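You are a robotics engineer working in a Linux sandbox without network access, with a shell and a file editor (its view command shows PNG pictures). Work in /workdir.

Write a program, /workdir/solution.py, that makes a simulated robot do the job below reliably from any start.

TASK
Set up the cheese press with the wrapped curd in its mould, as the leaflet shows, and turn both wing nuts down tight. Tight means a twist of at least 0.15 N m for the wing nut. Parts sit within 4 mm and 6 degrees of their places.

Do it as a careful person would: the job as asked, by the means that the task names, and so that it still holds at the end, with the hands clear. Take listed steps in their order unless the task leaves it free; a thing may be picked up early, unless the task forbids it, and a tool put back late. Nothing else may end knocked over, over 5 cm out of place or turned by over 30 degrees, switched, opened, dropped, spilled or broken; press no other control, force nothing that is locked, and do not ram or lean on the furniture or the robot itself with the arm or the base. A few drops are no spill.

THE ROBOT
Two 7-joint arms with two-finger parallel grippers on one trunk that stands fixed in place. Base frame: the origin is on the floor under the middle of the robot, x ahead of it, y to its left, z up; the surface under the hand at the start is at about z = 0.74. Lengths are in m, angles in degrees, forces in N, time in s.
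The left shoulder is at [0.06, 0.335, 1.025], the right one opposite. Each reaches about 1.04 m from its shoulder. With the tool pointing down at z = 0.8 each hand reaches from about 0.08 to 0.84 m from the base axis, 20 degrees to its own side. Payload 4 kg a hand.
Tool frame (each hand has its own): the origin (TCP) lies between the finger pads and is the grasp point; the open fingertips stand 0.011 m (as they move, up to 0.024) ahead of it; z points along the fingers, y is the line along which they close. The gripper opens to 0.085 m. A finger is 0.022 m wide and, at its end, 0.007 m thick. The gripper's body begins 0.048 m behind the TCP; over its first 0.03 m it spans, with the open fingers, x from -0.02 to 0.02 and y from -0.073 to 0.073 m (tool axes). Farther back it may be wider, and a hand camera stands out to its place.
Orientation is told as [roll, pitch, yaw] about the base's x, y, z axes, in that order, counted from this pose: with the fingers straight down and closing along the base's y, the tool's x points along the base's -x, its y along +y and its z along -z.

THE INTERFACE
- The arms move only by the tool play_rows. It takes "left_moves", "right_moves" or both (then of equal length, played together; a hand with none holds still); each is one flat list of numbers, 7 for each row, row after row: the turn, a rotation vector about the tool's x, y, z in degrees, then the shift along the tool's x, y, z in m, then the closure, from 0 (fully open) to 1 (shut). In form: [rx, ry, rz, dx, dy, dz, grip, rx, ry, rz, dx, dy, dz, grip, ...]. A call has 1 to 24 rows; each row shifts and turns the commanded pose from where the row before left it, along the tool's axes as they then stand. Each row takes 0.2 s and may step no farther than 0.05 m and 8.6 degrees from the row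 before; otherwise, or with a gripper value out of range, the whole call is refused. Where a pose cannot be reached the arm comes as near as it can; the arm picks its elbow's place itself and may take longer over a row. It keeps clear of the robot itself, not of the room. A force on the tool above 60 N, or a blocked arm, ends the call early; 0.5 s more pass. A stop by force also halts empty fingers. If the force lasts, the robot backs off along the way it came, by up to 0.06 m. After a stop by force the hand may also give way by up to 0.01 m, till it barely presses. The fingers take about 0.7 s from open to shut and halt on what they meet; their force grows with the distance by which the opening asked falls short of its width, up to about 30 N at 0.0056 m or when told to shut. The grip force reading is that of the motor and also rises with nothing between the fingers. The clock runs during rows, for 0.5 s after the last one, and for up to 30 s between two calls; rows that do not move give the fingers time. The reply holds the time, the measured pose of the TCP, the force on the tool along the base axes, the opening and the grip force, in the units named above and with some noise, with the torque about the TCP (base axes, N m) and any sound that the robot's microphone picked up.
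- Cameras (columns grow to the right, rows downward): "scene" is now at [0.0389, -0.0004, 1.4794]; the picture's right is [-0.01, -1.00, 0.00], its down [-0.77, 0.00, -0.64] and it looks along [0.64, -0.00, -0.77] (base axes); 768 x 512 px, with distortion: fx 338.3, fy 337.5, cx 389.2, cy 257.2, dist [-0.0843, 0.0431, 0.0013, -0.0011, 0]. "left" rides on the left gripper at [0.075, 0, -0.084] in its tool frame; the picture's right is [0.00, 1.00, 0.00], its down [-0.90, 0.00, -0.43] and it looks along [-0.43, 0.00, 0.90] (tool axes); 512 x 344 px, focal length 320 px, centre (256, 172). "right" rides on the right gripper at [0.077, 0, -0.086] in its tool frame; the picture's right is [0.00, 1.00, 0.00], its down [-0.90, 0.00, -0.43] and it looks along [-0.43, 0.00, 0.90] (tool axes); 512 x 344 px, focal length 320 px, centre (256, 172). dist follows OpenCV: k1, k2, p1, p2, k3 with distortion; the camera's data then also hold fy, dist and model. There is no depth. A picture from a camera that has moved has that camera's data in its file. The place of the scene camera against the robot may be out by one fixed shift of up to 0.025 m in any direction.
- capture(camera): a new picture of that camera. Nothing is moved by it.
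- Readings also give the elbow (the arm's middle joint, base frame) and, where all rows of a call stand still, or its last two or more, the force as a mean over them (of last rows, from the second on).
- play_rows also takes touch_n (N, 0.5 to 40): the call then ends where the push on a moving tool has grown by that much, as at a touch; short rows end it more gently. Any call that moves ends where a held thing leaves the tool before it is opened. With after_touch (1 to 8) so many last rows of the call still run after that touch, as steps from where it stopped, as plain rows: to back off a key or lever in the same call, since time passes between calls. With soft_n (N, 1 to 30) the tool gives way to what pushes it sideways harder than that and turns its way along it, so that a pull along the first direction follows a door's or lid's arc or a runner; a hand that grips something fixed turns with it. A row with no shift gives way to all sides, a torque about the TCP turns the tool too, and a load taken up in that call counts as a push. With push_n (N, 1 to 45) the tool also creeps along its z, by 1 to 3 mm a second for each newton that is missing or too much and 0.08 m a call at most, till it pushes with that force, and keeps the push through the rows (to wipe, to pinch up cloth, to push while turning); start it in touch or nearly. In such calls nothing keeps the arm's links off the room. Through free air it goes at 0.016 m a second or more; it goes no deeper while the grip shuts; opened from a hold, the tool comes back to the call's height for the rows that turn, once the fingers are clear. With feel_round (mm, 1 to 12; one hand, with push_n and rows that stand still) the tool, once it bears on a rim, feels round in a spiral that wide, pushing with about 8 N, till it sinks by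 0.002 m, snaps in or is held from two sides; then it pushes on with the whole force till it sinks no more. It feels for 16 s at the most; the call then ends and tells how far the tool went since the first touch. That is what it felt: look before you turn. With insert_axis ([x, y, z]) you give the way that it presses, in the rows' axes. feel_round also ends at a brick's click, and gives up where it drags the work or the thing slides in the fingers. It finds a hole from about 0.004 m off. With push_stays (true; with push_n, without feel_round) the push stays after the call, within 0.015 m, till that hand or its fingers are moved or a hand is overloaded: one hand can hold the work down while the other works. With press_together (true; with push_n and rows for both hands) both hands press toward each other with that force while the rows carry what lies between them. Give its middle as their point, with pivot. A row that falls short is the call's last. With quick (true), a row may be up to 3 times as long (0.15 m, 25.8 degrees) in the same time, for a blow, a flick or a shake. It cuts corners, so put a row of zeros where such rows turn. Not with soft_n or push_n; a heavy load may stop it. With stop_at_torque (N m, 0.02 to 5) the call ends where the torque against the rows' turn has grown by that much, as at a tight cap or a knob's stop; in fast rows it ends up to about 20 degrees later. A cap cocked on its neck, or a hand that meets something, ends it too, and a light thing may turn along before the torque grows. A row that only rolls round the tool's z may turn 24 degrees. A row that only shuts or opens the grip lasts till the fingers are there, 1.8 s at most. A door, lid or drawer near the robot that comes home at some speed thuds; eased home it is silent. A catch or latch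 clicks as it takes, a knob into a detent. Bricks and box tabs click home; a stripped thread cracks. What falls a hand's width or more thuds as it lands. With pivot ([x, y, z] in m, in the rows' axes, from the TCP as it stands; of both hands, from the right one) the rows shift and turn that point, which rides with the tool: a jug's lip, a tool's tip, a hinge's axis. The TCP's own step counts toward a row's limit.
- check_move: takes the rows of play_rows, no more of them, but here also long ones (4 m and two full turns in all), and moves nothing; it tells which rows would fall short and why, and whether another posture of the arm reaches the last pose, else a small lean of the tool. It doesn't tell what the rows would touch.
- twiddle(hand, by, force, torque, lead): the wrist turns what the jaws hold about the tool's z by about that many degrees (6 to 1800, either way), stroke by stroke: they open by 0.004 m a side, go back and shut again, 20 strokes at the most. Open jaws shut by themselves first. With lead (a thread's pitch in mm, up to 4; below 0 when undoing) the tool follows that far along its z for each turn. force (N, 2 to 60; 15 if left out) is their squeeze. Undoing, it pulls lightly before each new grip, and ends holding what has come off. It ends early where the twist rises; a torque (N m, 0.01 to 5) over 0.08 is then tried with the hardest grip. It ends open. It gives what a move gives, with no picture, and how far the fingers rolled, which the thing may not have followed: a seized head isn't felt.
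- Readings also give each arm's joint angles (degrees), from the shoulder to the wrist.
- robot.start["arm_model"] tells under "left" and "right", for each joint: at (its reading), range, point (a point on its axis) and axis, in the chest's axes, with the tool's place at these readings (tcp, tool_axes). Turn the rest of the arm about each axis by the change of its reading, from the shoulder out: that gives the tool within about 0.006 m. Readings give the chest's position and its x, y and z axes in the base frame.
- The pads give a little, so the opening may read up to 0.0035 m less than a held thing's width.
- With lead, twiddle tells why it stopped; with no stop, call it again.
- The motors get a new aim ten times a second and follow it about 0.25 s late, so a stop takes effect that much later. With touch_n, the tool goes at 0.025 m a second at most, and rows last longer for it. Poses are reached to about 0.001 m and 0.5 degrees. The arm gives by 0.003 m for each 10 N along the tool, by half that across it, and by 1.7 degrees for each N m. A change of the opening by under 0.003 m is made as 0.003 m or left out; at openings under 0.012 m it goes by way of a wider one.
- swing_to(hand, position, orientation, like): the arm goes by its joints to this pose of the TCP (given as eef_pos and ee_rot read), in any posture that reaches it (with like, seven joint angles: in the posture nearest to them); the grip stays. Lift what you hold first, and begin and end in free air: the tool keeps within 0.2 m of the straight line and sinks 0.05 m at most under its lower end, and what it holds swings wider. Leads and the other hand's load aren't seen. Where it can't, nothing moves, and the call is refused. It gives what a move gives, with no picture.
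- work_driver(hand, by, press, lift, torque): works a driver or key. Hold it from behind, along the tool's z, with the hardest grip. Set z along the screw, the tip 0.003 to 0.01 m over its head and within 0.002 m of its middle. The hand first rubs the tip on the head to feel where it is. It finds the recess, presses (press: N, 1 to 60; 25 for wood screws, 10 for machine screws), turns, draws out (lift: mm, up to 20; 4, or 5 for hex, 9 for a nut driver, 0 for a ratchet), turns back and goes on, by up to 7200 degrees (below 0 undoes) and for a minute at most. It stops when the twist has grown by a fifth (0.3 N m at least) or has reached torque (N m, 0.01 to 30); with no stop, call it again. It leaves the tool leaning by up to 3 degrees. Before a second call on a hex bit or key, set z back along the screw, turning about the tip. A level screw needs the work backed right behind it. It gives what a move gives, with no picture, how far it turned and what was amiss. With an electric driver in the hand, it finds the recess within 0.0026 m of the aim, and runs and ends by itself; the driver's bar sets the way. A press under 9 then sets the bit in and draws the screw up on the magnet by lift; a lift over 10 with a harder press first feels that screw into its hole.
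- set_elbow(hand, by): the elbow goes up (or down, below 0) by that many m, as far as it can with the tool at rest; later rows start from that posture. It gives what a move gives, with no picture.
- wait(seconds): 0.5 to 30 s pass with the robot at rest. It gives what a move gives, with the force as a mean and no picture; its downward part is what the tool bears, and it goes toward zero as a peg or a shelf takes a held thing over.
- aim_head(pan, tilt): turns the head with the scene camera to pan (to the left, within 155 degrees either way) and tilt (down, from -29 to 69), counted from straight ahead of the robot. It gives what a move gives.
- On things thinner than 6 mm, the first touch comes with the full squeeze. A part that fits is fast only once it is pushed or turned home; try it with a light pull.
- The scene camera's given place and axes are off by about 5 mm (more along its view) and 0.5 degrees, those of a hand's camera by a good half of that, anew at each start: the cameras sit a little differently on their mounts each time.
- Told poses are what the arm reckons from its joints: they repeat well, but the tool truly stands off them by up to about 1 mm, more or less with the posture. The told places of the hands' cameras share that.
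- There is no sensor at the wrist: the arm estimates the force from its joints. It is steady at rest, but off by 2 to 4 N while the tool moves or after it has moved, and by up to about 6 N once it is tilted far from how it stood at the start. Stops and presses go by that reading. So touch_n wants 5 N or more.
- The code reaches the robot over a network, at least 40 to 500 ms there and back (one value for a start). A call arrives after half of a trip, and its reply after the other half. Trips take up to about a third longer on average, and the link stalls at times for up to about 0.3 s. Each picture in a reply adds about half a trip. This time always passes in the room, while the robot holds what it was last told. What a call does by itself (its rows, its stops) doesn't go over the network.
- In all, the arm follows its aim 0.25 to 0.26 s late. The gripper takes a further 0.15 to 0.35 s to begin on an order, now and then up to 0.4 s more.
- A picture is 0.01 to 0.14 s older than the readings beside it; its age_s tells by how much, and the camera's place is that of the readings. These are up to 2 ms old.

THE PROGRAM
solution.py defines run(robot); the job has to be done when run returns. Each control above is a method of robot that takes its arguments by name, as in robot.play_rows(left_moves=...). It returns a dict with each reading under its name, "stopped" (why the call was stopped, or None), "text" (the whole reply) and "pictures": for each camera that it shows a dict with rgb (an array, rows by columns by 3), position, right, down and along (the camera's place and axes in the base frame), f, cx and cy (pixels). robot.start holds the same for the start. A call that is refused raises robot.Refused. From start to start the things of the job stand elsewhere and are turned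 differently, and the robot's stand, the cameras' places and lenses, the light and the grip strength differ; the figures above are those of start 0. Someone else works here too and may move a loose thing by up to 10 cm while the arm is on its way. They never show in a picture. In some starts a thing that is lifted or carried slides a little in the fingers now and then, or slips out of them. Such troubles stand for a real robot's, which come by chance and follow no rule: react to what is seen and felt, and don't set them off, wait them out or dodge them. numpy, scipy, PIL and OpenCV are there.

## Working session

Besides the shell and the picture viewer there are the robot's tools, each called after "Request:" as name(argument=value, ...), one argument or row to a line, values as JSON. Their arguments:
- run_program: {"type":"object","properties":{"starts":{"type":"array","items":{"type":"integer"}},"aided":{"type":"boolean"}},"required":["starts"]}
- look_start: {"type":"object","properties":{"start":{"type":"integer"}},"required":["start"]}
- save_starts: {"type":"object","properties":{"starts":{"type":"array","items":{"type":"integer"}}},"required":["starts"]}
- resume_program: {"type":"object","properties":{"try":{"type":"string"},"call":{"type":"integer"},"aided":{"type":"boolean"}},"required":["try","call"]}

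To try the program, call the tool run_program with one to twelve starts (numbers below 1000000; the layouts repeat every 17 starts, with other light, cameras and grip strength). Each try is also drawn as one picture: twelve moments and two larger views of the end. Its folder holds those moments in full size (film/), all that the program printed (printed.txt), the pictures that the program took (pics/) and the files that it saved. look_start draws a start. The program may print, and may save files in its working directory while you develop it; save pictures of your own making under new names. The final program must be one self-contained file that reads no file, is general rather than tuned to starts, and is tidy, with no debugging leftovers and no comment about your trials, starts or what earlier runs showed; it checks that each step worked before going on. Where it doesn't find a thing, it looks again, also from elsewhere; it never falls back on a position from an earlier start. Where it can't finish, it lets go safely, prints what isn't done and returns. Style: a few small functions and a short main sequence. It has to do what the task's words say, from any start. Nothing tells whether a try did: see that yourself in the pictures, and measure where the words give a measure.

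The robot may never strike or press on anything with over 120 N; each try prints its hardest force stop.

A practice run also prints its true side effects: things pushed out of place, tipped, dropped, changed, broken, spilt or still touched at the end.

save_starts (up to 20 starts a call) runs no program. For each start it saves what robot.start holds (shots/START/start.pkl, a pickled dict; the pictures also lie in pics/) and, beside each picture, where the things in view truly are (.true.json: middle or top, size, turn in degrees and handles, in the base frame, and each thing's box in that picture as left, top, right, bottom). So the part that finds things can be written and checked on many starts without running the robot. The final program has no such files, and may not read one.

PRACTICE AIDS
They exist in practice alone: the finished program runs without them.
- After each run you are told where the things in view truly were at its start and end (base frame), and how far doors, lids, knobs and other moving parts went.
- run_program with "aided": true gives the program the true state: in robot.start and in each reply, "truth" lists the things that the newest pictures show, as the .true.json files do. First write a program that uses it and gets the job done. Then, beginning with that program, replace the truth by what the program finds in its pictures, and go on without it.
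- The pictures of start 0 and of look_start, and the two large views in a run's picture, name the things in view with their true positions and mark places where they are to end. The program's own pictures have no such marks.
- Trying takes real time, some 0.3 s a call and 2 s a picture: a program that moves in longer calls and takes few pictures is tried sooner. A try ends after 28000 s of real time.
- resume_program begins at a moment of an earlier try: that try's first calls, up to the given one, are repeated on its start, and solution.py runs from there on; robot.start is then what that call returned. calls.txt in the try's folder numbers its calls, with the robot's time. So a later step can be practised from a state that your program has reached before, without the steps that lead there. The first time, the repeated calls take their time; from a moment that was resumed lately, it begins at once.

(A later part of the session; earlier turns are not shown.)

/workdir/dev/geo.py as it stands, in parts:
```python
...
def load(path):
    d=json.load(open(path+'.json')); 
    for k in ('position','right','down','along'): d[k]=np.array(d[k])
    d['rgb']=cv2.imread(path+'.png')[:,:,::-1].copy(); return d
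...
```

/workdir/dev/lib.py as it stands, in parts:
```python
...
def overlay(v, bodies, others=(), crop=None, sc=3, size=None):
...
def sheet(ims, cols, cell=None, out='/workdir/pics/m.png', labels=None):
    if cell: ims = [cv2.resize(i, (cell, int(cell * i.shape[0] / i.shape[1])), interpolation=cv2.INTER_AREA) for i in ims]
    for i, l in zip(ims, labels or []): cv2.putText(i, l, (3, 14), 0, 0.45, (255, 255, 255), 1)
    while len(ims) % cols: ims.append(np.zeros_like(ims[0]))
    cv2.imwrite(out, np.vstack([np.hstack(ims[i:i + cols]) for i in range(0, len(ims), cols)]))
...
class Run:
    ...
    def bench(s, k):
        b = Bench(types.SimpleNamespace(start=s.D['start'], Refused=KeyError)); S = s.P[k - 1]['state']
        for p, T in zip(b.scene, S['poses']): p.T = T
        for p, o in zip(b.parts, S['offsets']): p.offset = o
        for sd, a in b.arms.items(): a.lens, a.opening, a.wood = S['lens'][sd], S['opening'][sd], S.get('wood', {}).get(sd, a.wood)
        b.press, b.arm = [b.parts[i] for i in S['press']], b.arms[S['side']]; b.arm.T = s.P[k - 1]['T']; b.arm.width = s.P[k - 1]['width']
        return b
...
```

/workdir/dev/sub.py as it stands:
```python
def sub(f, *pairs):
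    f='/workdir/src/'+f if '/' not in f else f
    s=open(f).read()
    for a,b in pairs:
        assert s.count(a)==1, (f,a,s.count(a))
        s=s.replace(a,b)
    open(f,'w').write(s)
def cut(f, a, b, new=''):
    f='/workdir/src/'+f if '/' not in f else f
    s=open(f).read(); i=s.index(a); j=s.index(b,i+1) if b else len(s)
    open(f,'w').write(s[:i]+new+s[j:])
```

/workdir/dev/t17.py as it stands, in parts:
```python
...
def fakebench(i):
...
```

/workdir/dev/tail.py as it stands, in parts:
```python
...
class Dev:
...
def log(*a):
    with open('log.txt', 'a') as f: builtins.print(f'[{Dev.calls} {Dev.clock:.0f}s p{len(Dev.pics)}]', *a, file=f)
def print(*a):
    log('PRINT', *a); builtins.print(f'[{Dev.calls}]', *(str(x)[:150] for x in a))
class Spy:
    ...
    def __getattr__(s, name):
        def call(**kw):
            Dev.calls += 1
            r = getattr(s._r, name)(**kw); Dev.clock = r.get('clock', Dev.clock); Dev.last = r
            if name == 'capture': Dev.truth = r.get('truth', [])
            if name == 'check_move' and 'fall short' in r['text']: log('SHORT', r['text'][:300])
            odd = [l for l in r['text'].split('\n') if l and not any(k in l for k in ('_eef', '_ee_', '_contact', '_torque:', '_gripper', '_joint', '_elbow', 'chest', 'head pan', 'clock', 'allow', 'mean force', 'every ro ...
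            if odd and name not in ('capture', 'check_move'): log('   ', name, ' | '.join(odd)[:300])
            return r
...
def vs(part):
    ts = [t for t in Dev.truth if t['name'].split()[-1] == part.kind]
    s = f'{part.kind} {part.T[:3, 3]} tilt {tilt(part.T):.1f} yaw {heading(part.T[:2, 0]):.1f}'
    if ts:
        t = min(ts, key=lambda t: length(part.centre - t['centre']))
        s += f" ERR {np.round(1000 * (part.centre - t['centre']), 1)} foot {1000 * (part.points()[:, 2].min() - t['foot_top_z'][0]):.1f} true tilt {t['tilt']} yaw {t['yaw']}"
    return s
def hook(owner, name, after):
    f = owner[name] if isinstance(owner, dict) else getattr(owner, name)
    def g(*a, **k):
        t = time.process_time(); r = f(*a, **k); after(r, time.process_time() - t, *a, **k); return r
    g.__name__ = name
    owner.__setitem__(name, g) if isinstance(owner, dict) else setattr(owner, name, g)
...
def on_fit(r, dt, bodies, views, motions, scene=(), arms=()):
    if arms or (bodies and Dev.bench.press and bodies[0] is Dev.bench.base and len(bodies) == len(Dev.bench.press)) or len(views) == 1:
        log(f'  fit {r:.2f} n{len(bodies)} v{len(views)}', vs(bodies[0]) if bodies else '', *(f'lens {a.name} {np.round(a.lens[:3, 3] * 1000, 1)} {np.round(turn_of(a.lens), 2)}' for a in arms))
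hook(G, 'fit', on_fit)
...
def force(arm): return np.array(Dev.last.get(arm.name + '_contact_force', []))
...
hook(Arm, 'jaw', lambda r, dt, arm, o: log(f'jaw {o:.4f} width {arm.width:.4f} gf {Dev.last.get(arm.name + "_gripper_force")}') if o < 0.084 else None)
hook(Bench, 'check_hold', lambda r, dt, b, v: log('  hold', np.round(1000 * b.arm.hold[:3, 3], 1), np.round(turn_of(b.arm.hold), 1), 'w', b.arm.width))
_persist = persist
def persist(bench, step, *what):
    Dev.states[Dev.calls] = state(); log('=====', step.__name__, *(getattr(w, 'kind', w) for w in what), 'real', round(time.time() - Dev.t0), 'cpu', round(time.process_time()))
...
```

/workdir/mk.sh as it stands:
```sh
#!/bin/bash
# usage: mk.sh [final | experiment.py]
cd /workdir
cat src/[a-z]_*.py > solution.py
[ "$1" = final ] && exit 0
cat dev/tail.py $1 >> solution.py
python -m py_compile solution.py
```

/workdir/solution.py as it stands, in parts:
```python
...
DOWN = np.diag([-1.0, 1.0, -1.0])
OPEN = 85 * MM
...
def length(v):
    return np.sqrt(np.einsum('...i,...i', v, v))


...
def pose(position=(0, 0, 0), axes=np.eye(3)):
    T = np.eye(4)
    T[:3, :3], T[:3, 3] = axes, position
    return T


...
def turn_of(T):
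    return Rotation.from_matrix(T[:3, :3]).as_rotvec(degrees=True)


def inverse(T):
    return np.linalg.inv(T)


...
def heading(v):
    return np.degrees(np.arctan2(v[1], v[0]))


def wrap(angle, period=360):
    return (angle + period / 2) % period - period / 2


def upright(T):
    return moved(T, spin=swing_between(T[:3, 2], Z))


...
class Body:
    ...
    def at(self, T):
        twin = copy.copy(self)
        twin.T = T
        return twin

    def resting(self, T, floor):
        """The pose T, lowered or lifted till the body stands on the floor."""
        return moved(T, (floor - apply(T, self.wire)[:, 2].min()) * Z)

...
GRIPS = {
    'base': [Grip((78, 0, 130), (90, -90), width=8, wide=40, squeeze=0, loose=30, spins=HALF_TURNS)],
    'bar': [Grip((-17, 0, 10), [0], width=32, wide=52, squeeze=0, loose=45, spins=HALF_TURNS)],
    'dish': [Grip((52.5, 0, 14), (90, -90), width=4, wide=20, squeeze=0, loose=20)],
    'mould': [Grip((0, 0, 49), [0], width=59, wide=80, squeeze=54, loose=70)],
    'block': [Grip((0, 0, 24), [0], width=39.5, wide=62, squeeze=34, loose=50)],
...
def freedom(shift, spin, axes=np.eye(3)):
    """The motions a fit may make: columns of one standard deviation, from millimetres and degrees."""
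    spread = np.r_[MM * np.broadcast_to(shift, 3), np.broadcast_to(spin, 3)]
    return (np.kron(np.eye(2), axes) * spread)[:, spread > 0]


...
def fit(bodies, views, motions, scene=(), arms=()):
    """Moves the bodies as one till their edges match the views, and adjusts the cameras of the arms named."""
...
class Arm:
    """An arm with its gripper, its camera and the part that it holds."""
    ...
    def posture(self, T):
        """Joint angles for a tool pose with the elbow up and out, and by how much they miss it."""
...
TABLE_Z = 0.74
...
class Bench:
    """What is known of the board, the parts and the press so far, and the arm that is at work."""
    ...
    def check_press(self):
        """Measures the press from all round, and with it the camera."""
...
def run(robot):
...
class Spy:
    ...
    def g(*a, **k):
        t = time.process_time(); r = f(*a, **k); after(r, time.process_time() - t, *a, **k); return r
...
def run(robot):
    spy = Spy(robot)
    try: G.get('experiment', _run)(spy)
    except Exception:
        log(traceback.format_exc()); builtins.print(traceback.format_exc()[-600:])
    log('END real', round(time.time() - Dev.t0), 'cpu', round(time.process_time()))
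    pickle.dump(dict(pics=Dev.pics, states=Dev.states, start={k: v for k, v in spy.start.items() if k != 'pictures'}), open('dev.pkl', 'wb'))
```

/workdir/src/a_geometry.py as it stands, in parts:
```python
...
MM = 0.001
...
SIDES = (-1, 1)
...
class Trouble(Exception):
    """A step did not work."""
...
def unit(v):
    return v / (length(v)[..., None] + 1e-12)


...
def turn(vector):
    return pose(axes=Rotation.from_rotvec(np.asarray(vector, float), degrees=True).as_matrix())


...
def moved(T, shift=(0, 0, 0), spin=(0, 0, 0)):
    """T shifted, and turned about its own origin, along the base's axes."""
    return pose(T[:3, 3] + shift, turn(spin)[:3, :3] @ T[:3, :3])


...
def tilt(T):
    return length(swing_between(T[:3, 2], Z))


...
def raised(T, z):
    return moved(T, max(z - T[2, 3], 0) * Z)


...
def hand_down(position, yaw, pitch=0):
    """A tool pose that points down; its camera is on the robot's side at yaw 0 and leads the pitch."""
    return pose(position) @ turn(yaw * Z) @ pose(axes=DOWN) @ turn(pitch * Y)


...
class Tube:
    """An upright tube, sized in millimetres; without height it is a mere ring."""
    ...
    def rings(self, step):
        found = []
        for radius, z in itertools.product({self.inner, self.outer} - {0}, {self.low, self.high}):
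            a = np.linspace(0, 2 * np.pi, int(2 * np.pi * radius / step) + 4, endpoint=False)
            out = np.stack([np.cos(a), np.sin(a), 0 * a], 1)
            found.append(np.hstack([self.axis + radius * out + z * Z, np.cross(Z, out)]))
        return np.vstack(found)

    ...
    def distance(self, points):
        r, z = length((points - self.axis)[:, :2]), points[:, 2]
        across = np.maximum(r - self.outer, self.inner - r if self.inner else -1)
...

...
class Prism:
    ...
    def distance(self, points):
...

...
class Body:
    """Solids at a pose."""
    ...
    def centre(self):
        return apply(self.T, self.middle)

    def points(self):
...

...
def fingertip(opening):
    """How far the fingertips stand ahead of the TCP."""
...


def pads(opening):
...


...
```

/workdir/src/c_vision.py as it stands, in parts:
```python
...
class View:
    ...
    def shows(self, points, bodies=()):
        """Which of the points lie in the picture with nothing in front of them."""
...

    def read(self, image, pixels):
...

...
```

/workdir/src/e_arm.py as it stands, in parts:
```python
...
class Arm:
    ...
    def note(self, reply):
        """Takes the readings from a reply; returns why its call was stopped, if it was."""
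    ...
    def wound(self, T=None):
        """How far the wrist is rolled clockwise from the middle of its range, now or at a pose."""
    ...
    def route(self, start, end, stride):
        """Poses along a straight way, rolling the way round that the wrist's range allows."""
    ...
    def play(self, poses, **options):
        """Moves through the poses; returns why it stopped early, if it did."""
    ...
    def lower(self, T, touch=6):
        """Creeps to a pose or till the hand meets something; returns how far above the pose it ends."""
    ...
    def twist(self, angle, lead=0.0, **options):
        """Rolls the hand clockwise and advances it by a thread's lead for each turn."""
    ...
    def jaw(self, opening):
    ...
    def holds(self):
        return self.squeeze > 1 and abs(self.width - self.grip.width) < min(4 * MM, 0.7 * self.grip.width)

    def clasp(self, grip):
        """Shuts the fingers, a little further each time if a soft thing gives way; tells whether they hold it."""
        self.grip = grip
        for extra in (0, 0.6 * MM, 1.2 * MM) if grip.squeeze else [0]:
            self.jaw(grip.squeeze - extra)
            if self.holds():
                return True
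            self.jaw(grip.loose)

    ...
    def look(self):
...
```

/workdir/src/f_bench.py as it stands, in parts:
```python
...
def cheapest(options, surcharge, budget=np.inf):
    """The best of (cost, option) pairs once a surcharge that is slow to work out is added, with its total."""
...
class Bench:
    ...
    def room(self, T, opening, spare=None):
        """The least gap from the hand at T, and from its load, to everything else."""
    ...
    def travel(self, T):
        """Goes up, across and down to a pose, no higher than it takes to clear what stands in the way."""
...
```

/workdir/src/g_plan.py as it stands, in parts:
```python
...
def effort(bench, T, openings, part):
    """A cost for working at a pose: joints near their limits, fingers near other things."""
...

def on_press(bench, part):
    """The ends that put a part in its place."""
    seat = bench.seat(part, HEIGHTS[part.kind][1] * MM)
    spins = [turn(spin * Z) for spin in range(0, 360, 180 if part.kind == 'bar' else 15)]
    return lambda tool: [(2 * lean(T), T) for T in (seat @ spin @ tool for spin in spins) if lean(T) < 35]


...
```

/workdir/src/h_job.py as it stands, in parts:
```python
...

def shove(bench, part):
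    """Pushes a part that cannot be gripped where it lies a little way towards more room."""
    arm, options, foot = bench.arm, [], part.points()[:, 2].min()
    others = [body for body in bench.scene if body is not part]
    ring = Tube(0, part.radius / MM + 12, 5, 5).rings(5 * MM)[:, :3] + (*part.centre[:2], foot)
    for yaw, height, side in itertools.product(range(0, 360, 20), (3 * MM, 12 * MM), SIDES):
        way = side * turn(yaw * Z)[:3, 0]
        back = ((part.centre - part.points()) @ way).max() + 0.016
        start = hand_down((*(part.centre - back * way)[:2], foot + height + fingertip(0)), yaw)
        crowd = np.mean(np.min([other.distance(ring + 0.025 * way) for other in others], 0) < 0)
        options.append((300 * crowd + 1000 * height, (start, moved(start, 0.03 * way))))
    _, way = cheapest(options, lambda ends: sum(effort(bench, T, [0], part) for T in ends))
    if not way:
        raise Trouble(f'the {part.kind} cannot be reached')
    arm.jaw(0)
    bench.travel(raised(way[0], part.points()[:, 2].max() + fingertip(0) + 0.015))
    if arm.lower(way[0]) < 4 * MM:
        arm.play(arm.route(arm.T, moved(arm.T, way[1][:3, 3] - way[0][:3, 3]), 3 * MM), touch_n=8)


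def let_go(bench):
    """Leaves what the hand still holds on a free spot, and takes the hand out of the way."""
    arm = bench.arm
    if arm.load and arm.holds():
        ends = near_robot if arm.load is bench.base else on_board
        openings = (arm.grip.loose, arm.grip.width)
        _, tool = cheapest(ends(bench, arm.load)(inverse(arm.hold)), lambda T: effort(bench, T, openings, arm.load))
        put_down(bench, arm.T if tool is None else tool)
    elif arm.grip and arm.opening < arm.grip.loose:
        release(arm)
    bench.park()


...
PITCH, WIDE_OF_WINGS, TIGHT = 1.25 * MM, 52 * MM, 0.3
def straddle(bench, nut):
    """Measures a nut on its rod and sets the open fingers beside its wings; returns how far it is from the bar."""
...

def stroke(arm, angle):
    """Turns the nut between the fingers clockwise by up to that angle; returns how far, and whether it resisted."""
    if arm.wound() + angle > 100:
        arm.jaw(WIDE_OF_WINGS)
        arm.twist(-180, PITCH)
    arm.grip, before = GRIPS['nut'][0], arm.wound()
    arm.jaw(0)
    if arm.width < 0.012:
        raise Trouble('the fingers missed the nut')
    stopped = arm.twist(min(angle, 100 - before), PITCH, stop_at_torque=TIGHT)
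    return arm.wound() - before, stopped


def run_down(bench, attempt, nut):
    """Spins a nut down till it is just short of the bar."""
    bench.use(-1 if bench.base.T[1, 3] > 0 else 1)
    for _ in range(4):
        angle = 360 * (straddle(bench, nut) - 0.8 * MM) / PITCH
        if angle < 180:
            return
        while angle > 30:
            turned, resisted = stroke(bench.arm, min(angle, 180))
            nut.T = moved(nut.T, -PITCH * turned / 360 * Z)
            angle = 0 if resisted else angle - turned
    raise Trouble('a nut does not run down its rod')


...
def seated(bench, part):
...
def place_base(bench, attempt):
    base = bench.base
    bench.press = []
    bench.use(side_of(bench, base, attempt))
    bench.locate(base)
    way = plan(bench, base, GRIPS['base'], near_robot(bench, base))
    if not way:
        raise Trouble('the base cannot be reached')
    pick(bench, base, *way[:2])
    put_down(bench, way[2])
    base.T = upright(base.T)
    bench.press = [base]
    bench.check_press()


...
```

```bash
cd /workdir; export OMP_NUM_THREADS=1 OPENBLAS_NUM_THREADS=1
python - <<'EOF'
exec(open('dev/sub.py').read())
cut('h_job.py','def shove(','def let_go(','''def shove(bench, part):
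    """Pushes a part that cannot be gripped where it lies a little way towards more room."""
    arm, (start, end) = bench.arm, plan_shove(bench, part)
    arm.jaw(0)
    bench.travel(raised(start, part.points()[:, 2].max() + fingertip(0) + 0.015))
    if arm.lower(start) < 4 * MM:
        arm.play(arm.route(arm.T, moved(arm.T, end[:3, 3] - start[:3, 3]), 3 * MM), touch_n=8)


''')
sub('g_plan.py',('def on_press(','''def plan_shove(bench, part):
    """The tool's poses at the start and the end of a push with the shut fingers."""
    options, foot = [], part.points()[:, 2].min()
    others = [body for body in bench.scene if body is not part]
    ring = Tube(0, part.radius / MM + 12, 5, 5).rings(5 * MM)[:, :3] + (*part.centre[:2], foot)
    for yaw, height, side in itertools.product(range(0, 360, 20), (3 * MM, 12 * MM), SIDES):
        way = side * turn(yaw * Z)[:3, 0]
        back = ((part.centre - part.points()) @ way).max() + 0.016
        start = hand_down((*(part.centre - back * way)[:2], foot + height + fingertip(0)), yaw)
        crowd = np.mean(np.min([other.distance(ring + 0.025 * way) for other in others], 0) < 0)
        options.append((300 * crowd + 1000 * height, (start, moved(start, 0.03 * way))))
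    _, ends = cheapest(options, lambda ends: sum(effort(bench, moved(T, -2 * MM * Z), [0], part) for T in ends))
    if not ends:
        raise Trouble(f'the {part.kind} cannot be reached')
    return ends


def on_press('''))
EOF
cat > dev/t29.py <<'EOF'
exec(open('/workdir/dev/t17.py').read().split("if __name__")[0])
ims=[]
for i,k in ((5,-1),(5,-2),(8,-1),(8,-2),(16,-2),(15,-1)):
    b,T=fakebench(i); p=b.parts[k]; b.arm=b.arms[-1]
    for q in b.parts[:-2]: q.T=np.eye(4)
    t0=time.time(); s,e=plan_shove(b,p); print(i,p.centre,round(tilt(p.T)),'low',p.points()[:,2].min().round(4),s[:3,3],e[:3,3],round(time.time()-t0,1),[round(effort(b,moved(T_,-2*MM*Z),[0],p)) for T_ in (s,e)])
    v=min([v for v in b.overview if v.shows(p.centre[None])[0]], key=lambda v: -unit(v.T[:3,3]-p.centre)[2])
    ims.append(cv2.resize(overlay(v,[p,Body(pads(0),1,s)],crop=p,sc=4,size=60),(400,400)))
sheet(ims,3)
EOF
python dev/t29.py
```

```text
5 [ 0.4637 -0.3242  0.7487] 93 low 0.7395 [ 0.4966 -0.3242  0.7757] [ 0.4666 -0.3242  0.7757] 0.2 [2, 24]
5 [ 0.4855 -0.2339  0.7581] 94 low 0.7488 [ 0.491  -0.2029  0.776 ] [ 0.4858 -0.2325  0.776 ] 0.6 [1, 3]
8 [ 0.4627 -0.0861  0.7483] 133 low 0.7385 [ 0.4927 -0.0861  0.7747] [ 0.4627 -0.0861  0.7747] 0.2 [16, 38]
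8 [ 0.7312 -0.2676  0.7559] 92 low 0.7468 [ 0.7259 -0.2977  0.783 ] [ 0.7311 -0.2681  0.783 ] 0.6 [1, 2]
16 [ 0.7557 -0.2769  0.7546] 90 low 0.7456 [ 0.7186 -0.2769  0.7818] [ 0.7486 -0.2769  0.7818] 1.1 [1, 3]
15 [ 0.5182 -0.3038  0.7466] 86 low 0.7368 [ 0.5538 -0.3038  0.7731] [ 0.5238 -0.3038  0.7731] 0.6 [44, 62]
```

View /workdir/pics/m.png

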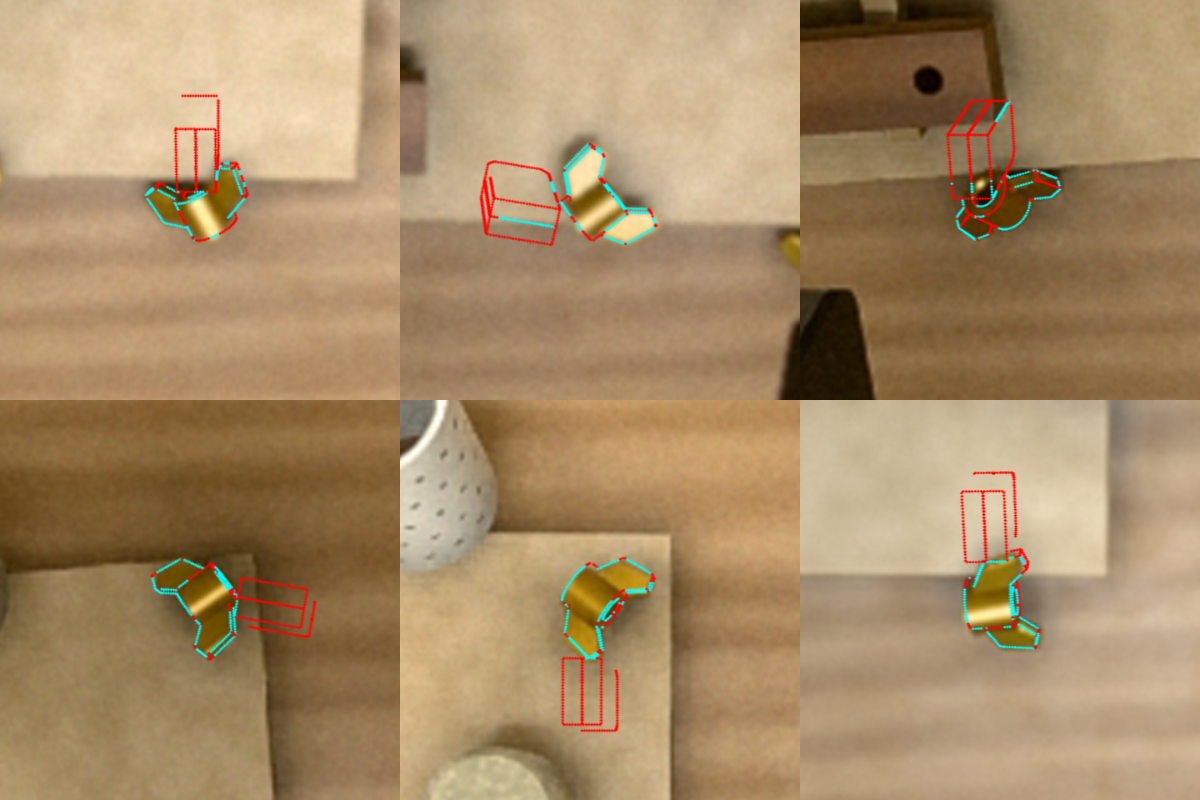

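```bash
cd /workdir; export OMP_NUM_THREADS=1 OPENBLAS_NUM_THREADS=1
python - <<'EOF'
exec(open('dev/sub.py').read())
sub('e_arm.py',("return self.squeeze > 1 and abs(","return abs("),("            if self.holds():\n","            if self.holds() and self.squeeze > 1:\n"))
cut('h_job.py','def stroke(','def run_down(','''def stroke(arm, angle):
    """Turns the nut between the fingers clockwise by up to that angle; returns how far, and whether it resisted."""
    if arm.wound() > 75:
        arm.jaw(WIDE_OF_WINGS)
        arm.twist(-180, PITCH)
    arm.grip, angle = GRIPS['nut'][0], min(angle, 100 - arm.wound())
    arm.jaw(0)
    if arm.width < 0.012:
        raise Trouble('the fingers missed the nut')
    return angle, arm.twist(angle, PITCH, stop_at_torque=TIGHT)


''')
sub('/workdir/dev/tail.py',("'w', b.arm.width))","'w', b.arm.width, 'gf', b.arm.squeeze))"),
("_persist = persist\n","""def tr(kind, near=None):
    ts = [t for t in Dev.truth if t['name'].split()[-1] == kind]
    return min(ts, key=lambda t: length(near - t['centre']) if near is not None else 0) if ts else dict(yaw=np.nan, centre=[np.nan] * 3, tilt=np.nan)
hook(G, 'straddle', lambda r, dt, b, nut: log(f'straddle gap {1000 * r:.2f} wound {b.arm.wound():.0f}', vs(nut), 'base', tr('base')['centre'], tr('base')['yaw'], 'bar tilt', tr('bar')['tilt']))
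hook(G, 'stroke', lambda r, dt, arm, a: log(f'stroke {r[0]:.0f} {"RESISTED" if r[1] else ""} wound {arm.wound():.0f} w {arm.width} T {arm.T[:3, 3]} F {force(arm)} Tz {Dev.last[arm.name + "_torque"][2]} q3 {arm.joints[2]}'))
hook(G, 'plan_shove', lambda r, dt, b, p: log('SHOVE', r[0][:3, 3], r[1][:3, 3]))
_persist = persist
"""),
("log('   ', name, ' | '.join(odd)[:300])","log('   ', name, ' | '.join(odd).replace('the force on the tool changed by as much as was asked', 'touch').split('; the commanded')[0][:300])"),
("        log(f'  fit {r:.2f} n{len(bodies)} v{len(views)}'","        log(f'  fit {r:.2f} n{len(bodies)} v{len(views)}'"),
("    if arms or (bodies","    if motions.shape[1] == 2 and motions[5].any(): return\n    if arms or (bodies"))
EOF
cat > dev/exp1.py <<'EOF'


def tighten(bench, attempt):
    arm = bench.arm
    mode = int(abs(arm.robot.start['left_eef_pos'][0]) * 1e4) % 2
    for rnd in range(5):
        nut = bench.nuts[rnd % 2]
        gap = straddle(bench, nut)
        y0, twiddling, hits = tr('base')['yaw'], mode != (rnd > 2), 0
        for k in range(max(int(gap / PITCH * 8), 1) if rnd == 0 else 16):
            if twiddling:
                if arm.wound() > 75:
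                    arm.jaw(WIDE_OF_WINGS); arm.twist(-180, PITCH)
                before = arm.T
                reply = arm.robot.twiddle(hand=arm.name, by=45, force=30, torque=TIGHT, lead=1.25)
                resisted = arm.note(reply) or 'rose' in reply['text']; arm.opening = arm.width
            else:
                _, resisted = stroke(arm, 45)
                before = arm.T
            view = arm.look(); tz = Dev.last_wait[arm.name + '_torque'][2]
            twin = bench.base.at(bench.base.T); q = fit([twin], [view], freedom((3, 3, 0), (0, 0, 3)), [b for b in bench.scene if b is not bench.base])
            n, b = tr('nut', nut.centre), tr('base')
            log(f"TIGHT r{rnd} {'twiddle' if twiddling else 'own'} {'RESISTED' if resisted else ''} roll {turn_of(inverse(before) @ arm.T)[2]:.0f} wound {arm.wound():.0f} lag {wrap(n['yaw'] - heading(arm.T[:, 0]), 180):.0f} nut yaw {n['yaw']} z {n['centre'][2]} w {arm.width} Tz {tz} z {arm.T[2, 3]:.4f} base {b['centre'][:2]} {b['yaw']} seen {q:.2f} {heading(twin.T[:, 0]) - heading(bench.base.T[:, 0]):.1f}")
            hits += bool(resisted)
            if hits == 2 or abs(wrap(b['yaw'] - y0)) > 3: break
        arm.jaw(WIDE_OF_WINGS)
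        if abs(wrap(tr('base')['yaw'] - y0)) > 1: bench.check_press()
    bench.check_press()
    log('FINAL', [seated(bench, p) for p in bench.parts[1:]])
EOF
sed -i "s/            if name == 'capture': Dev.truth/            if name == 'wait': Dev.last_wait = r\n&/" dev/tail.py
./mk.sh dev/exp1.py; python -m pyflakes solution.py 2>&1 | head; python - <<'EOF'
import ast, builtins
src=open('/workdir/solution.py').read(); t=ast.parse(src)
names={n.id for n in ast.walk(t) if isinstance(n,ast.Name) and isinstance(n.ctx,ast.Store)}|{n.name for n in ast.walk(t) if isinstance(n,(ast.FunctionDef,ast.ClassDef,ast.ExceptHandler))}|{a.arg for a in ast.walk(t) if isinstance(a,ast.arg)}|{(a.asname or a.name) for a in ast.walk(t) if isinstance(a,ast.alias)}|set(dir(builtins))
print({n.id for n in ast.walk(t) if isinstance(n,ast.Name)}-names)
EOF
rm data/poses_10.pkl data/poses_14.pkl data/poses_3.pkl; (python dev/t17.py 10 3 &  python dev/t17.py 14; wait)
```

```text
python3.13: No module named pyflakes
set()
10 bas 0.76 1/0 | dis 0.71 1/0 | mou 0.78 1/-0 | cur 0.44 2/0 | fol 0.63 1/0 | blo 0.90 1/0 | bar 0.85 1/0 | nut 0.55 2/1 | nut 0.55 1/6 nuts apart 0.209 49
14 bas 0.64 1/0 | dis 0.65 2/0 | mou 0.78 1/0 | cur 0.57 1/0 | fol 0.42 5/-17 | blo 0.76 1/-0 | bar 0.69 3/5 | nut 0.64 1/0 | nut 0.55 1/2 nuts apart 0.299 58
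3 bas 0.79 1/0 | dis 0.74 1/0 | mou 0.85 0/0 | cur 0.53 1/0 | fol 0.63 1/-3 | blo 0.90 1/0 | bar 0.85 1/0 | nut 0.62 0/-6 | nut 0.59 1/0 nuts apart 0.200 49
```

```bash
cd /workdir; export OMP_NUM_THREADS=1 OPENBLAS_NUM_THREADS=1
cat > dev/smoke.py <<'EOF'
"""Runs solution.py against a kinematic dummy with vision stubbed out: catches slips of the pen."""
import pickle, sys, os, types, time
os.makedirs('/tmp/smoke', exist_ok=True); os.chdir('/tmp/smoke'); os.path.exists('log.txt') and os.remove('log.txt')
layout = int(sys.argv[1]) if sys.argv[1:] else 0
exec(compile(open('/workdir/solution.py').read(), 'solution.py', 'exec'))
D = pickle.load(open(f'/workdir/data/survey_{layout}.pkl', 'rb')); POSES = pickle.load(open(f'/workdir/data/poses_{layout}.pkl', 'rb'))
class Dummy:
    Refused = KeyError
    def __init__(s):
        s.start = D['start']; s.arms = {n: Arm(s, k) for n, k in (('left', 1), ('right', -1))}; s.T = {n: a.T for n, a in s.arms.items()}; s.w = dict(left=OPEN, right=OPEN); s.n = 0; s.turned = 0
    def reply(s, **more):
        r = dict(stopped=None, text='every row is in reach', clock=s.n, truth=[]); s.n += 1
        for n, T in s.T.items():
            a = B[0].arms[s.arms[n].side]; g = a.grip
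            w = max(s.w[n], g.width) if g and s.w[n] <= g.squeeze + 1e-4 else s.w[n]
            r.update({f'{n}_eef_pos': T[:3, 3], f'{n}_ee_rot': Rotation.from_matrix(T[:3, :3] @ DOWN).as_euler('xyz', degrees=True), f'{n}_gripper_width': w, f'{n}_gripper_force': 20, f'{n}_joint angles': a.posture(T)[0], f'{n}_contact_force': [0, 0, 0], f'{n}_torque': [0, 0, 0]})
        return {**r, **more}
    def play_rows(s, **k):
        for n in s.T:
            rows = np.reshape(k.get(n + '_moves', []), (-1, 7)); assert len(rows) <= 24
            for row in rows:
                assert length(row[:3]) <= 8.6 and length(row[3:6]) <= .05 and 0 <= row[6] <= 1, row
                s.T[n] = s.T[n] @ pose(row[3:6], turn(row[:3])[:3, :3]); s.w[n] = OPEN * (1 - row[6])
        return s.reply()
    def twiddle(s, hand, by, **k):
        s.turned += 1; s.w[hand] = 0.028; s.T[hand] = s.T[hand] @ turn((by if s.turned < 4 else 5) * Z)
        return s.reply(text='stopped: the twist at the wrist rose to the torque asked for' * (s.turned > 3), **{'fingers rolled': by if s.turned < 4 else 5})
    def check_move(s, **k): return dict(text='every row is in reach')
    def wait(s, seconds): return s.reply()
    def swing_to(s, hand, position, orientation, like):
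        s.T[hand] = pose(position, Rotation.from_euler('xyz', orientation, degrees=True).as_matrix() @ DOWN); return s.reply()
    def capture(s, camera): return dict(pictures={camera: D['log'][0]['pic']}, text='', truth=[])
B = []; _init = Bench.__init__
def init(b, r): _init(b, r); B.append(b)
Bench.__init__ = init
def find_all(b):
    for p, T in zip(b.scene, POSES):
        if p not in b.press: p.T = T
Bench.find_all = find_all
def fit(bodies, views, *a, **k): return 0.7
def match(*a): return 0.7
def refine(p, *a): return 0.7
def search(p, *a):
    if p.kind == 'nut' and 8 < tilt(p.T) < 40: p.T = p.resting(upright(p.T), .749)
    return True
def clutter(*a): return 0
t0 = time.time(); d = Dummy(); run(d); sys.stdout.write(f'done {d.n} {time.time() - t0:.0f}s\n')
EOF
python dev/smoke.py 0; tail -12 /tmp/smoke/log.txt | cut -c1-200; grep -c . /tmp/smoke/log.txt
```

```text
done 642 53s
[1004 640s p194]   press 0.70 rel [-78.    0.  142.8] nut [ 0.3438 -0.0516  0.8748] tilt 0.0 yaw 93.2
[1004 640s p194]   press 0.70 rel [ 78.    0.  142.9] nut [0.335  0.1041 0.8749] tilt 0.0 yaw 93.2
[1004 640s p194] seated True [ 0.  0. 24.] dish [0.3394 0.0263 0.756 ] tilt 0.0 yaw 3.2
[1004 640s p194] seated True [ 0.  0. 28.] mould [0.3394 0.0263 0.76  ] tilt 0.0 yaw 123.2
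[1004 640s p194] seated True [ 0.  0. 36.] curd [0.3394 0.0263 0.768 ] tilt 0.0 yaw 93.2
[1004 640s p194] seated True [ 0. -0. 74.] follower [0.3394 0.0263 0.806 ] tilt 0.0 yaw -41.8
[1004 640s p194] seated True [ 0. -0. 88.] block [0.3394 0.0263 0.82  ] tilt 0.0 yaw -41.8
[1004 640s p194] seated True [ -0.   0. 122.] bar [0.3394 0.0263 0.854 ] tilt 0.0 yaw 93.2
[1004 640s p194] seated True [-78.    0.  142.8] nut [ 0.3438 -0.0516  0.8748] tilt 0.0 yaw 93.2
[1004 640s p194] seated True [ 78.    0.  142.9] nut [0.335  0.1041 0.8749] tilt 0.0 yaw 93.2
[1004 640s p194] FINAL [np.True_, np.True_, np.True_, np.True_, np.True_, np.True_, np.True_, np.True_]
[1006 641s p194] END real 53 cpu 53
370
```

```bash
cd /workdir; python - <<'EOF'
exec(open('dev/sub.py').read())
sub('h_job.py',("base.T = upright(base.T)","base.T = base.resting(upright(base.T), TABLE_Z)"))
EOF
./mk.sh dev/exp1.py
```

```text
(no output)
```

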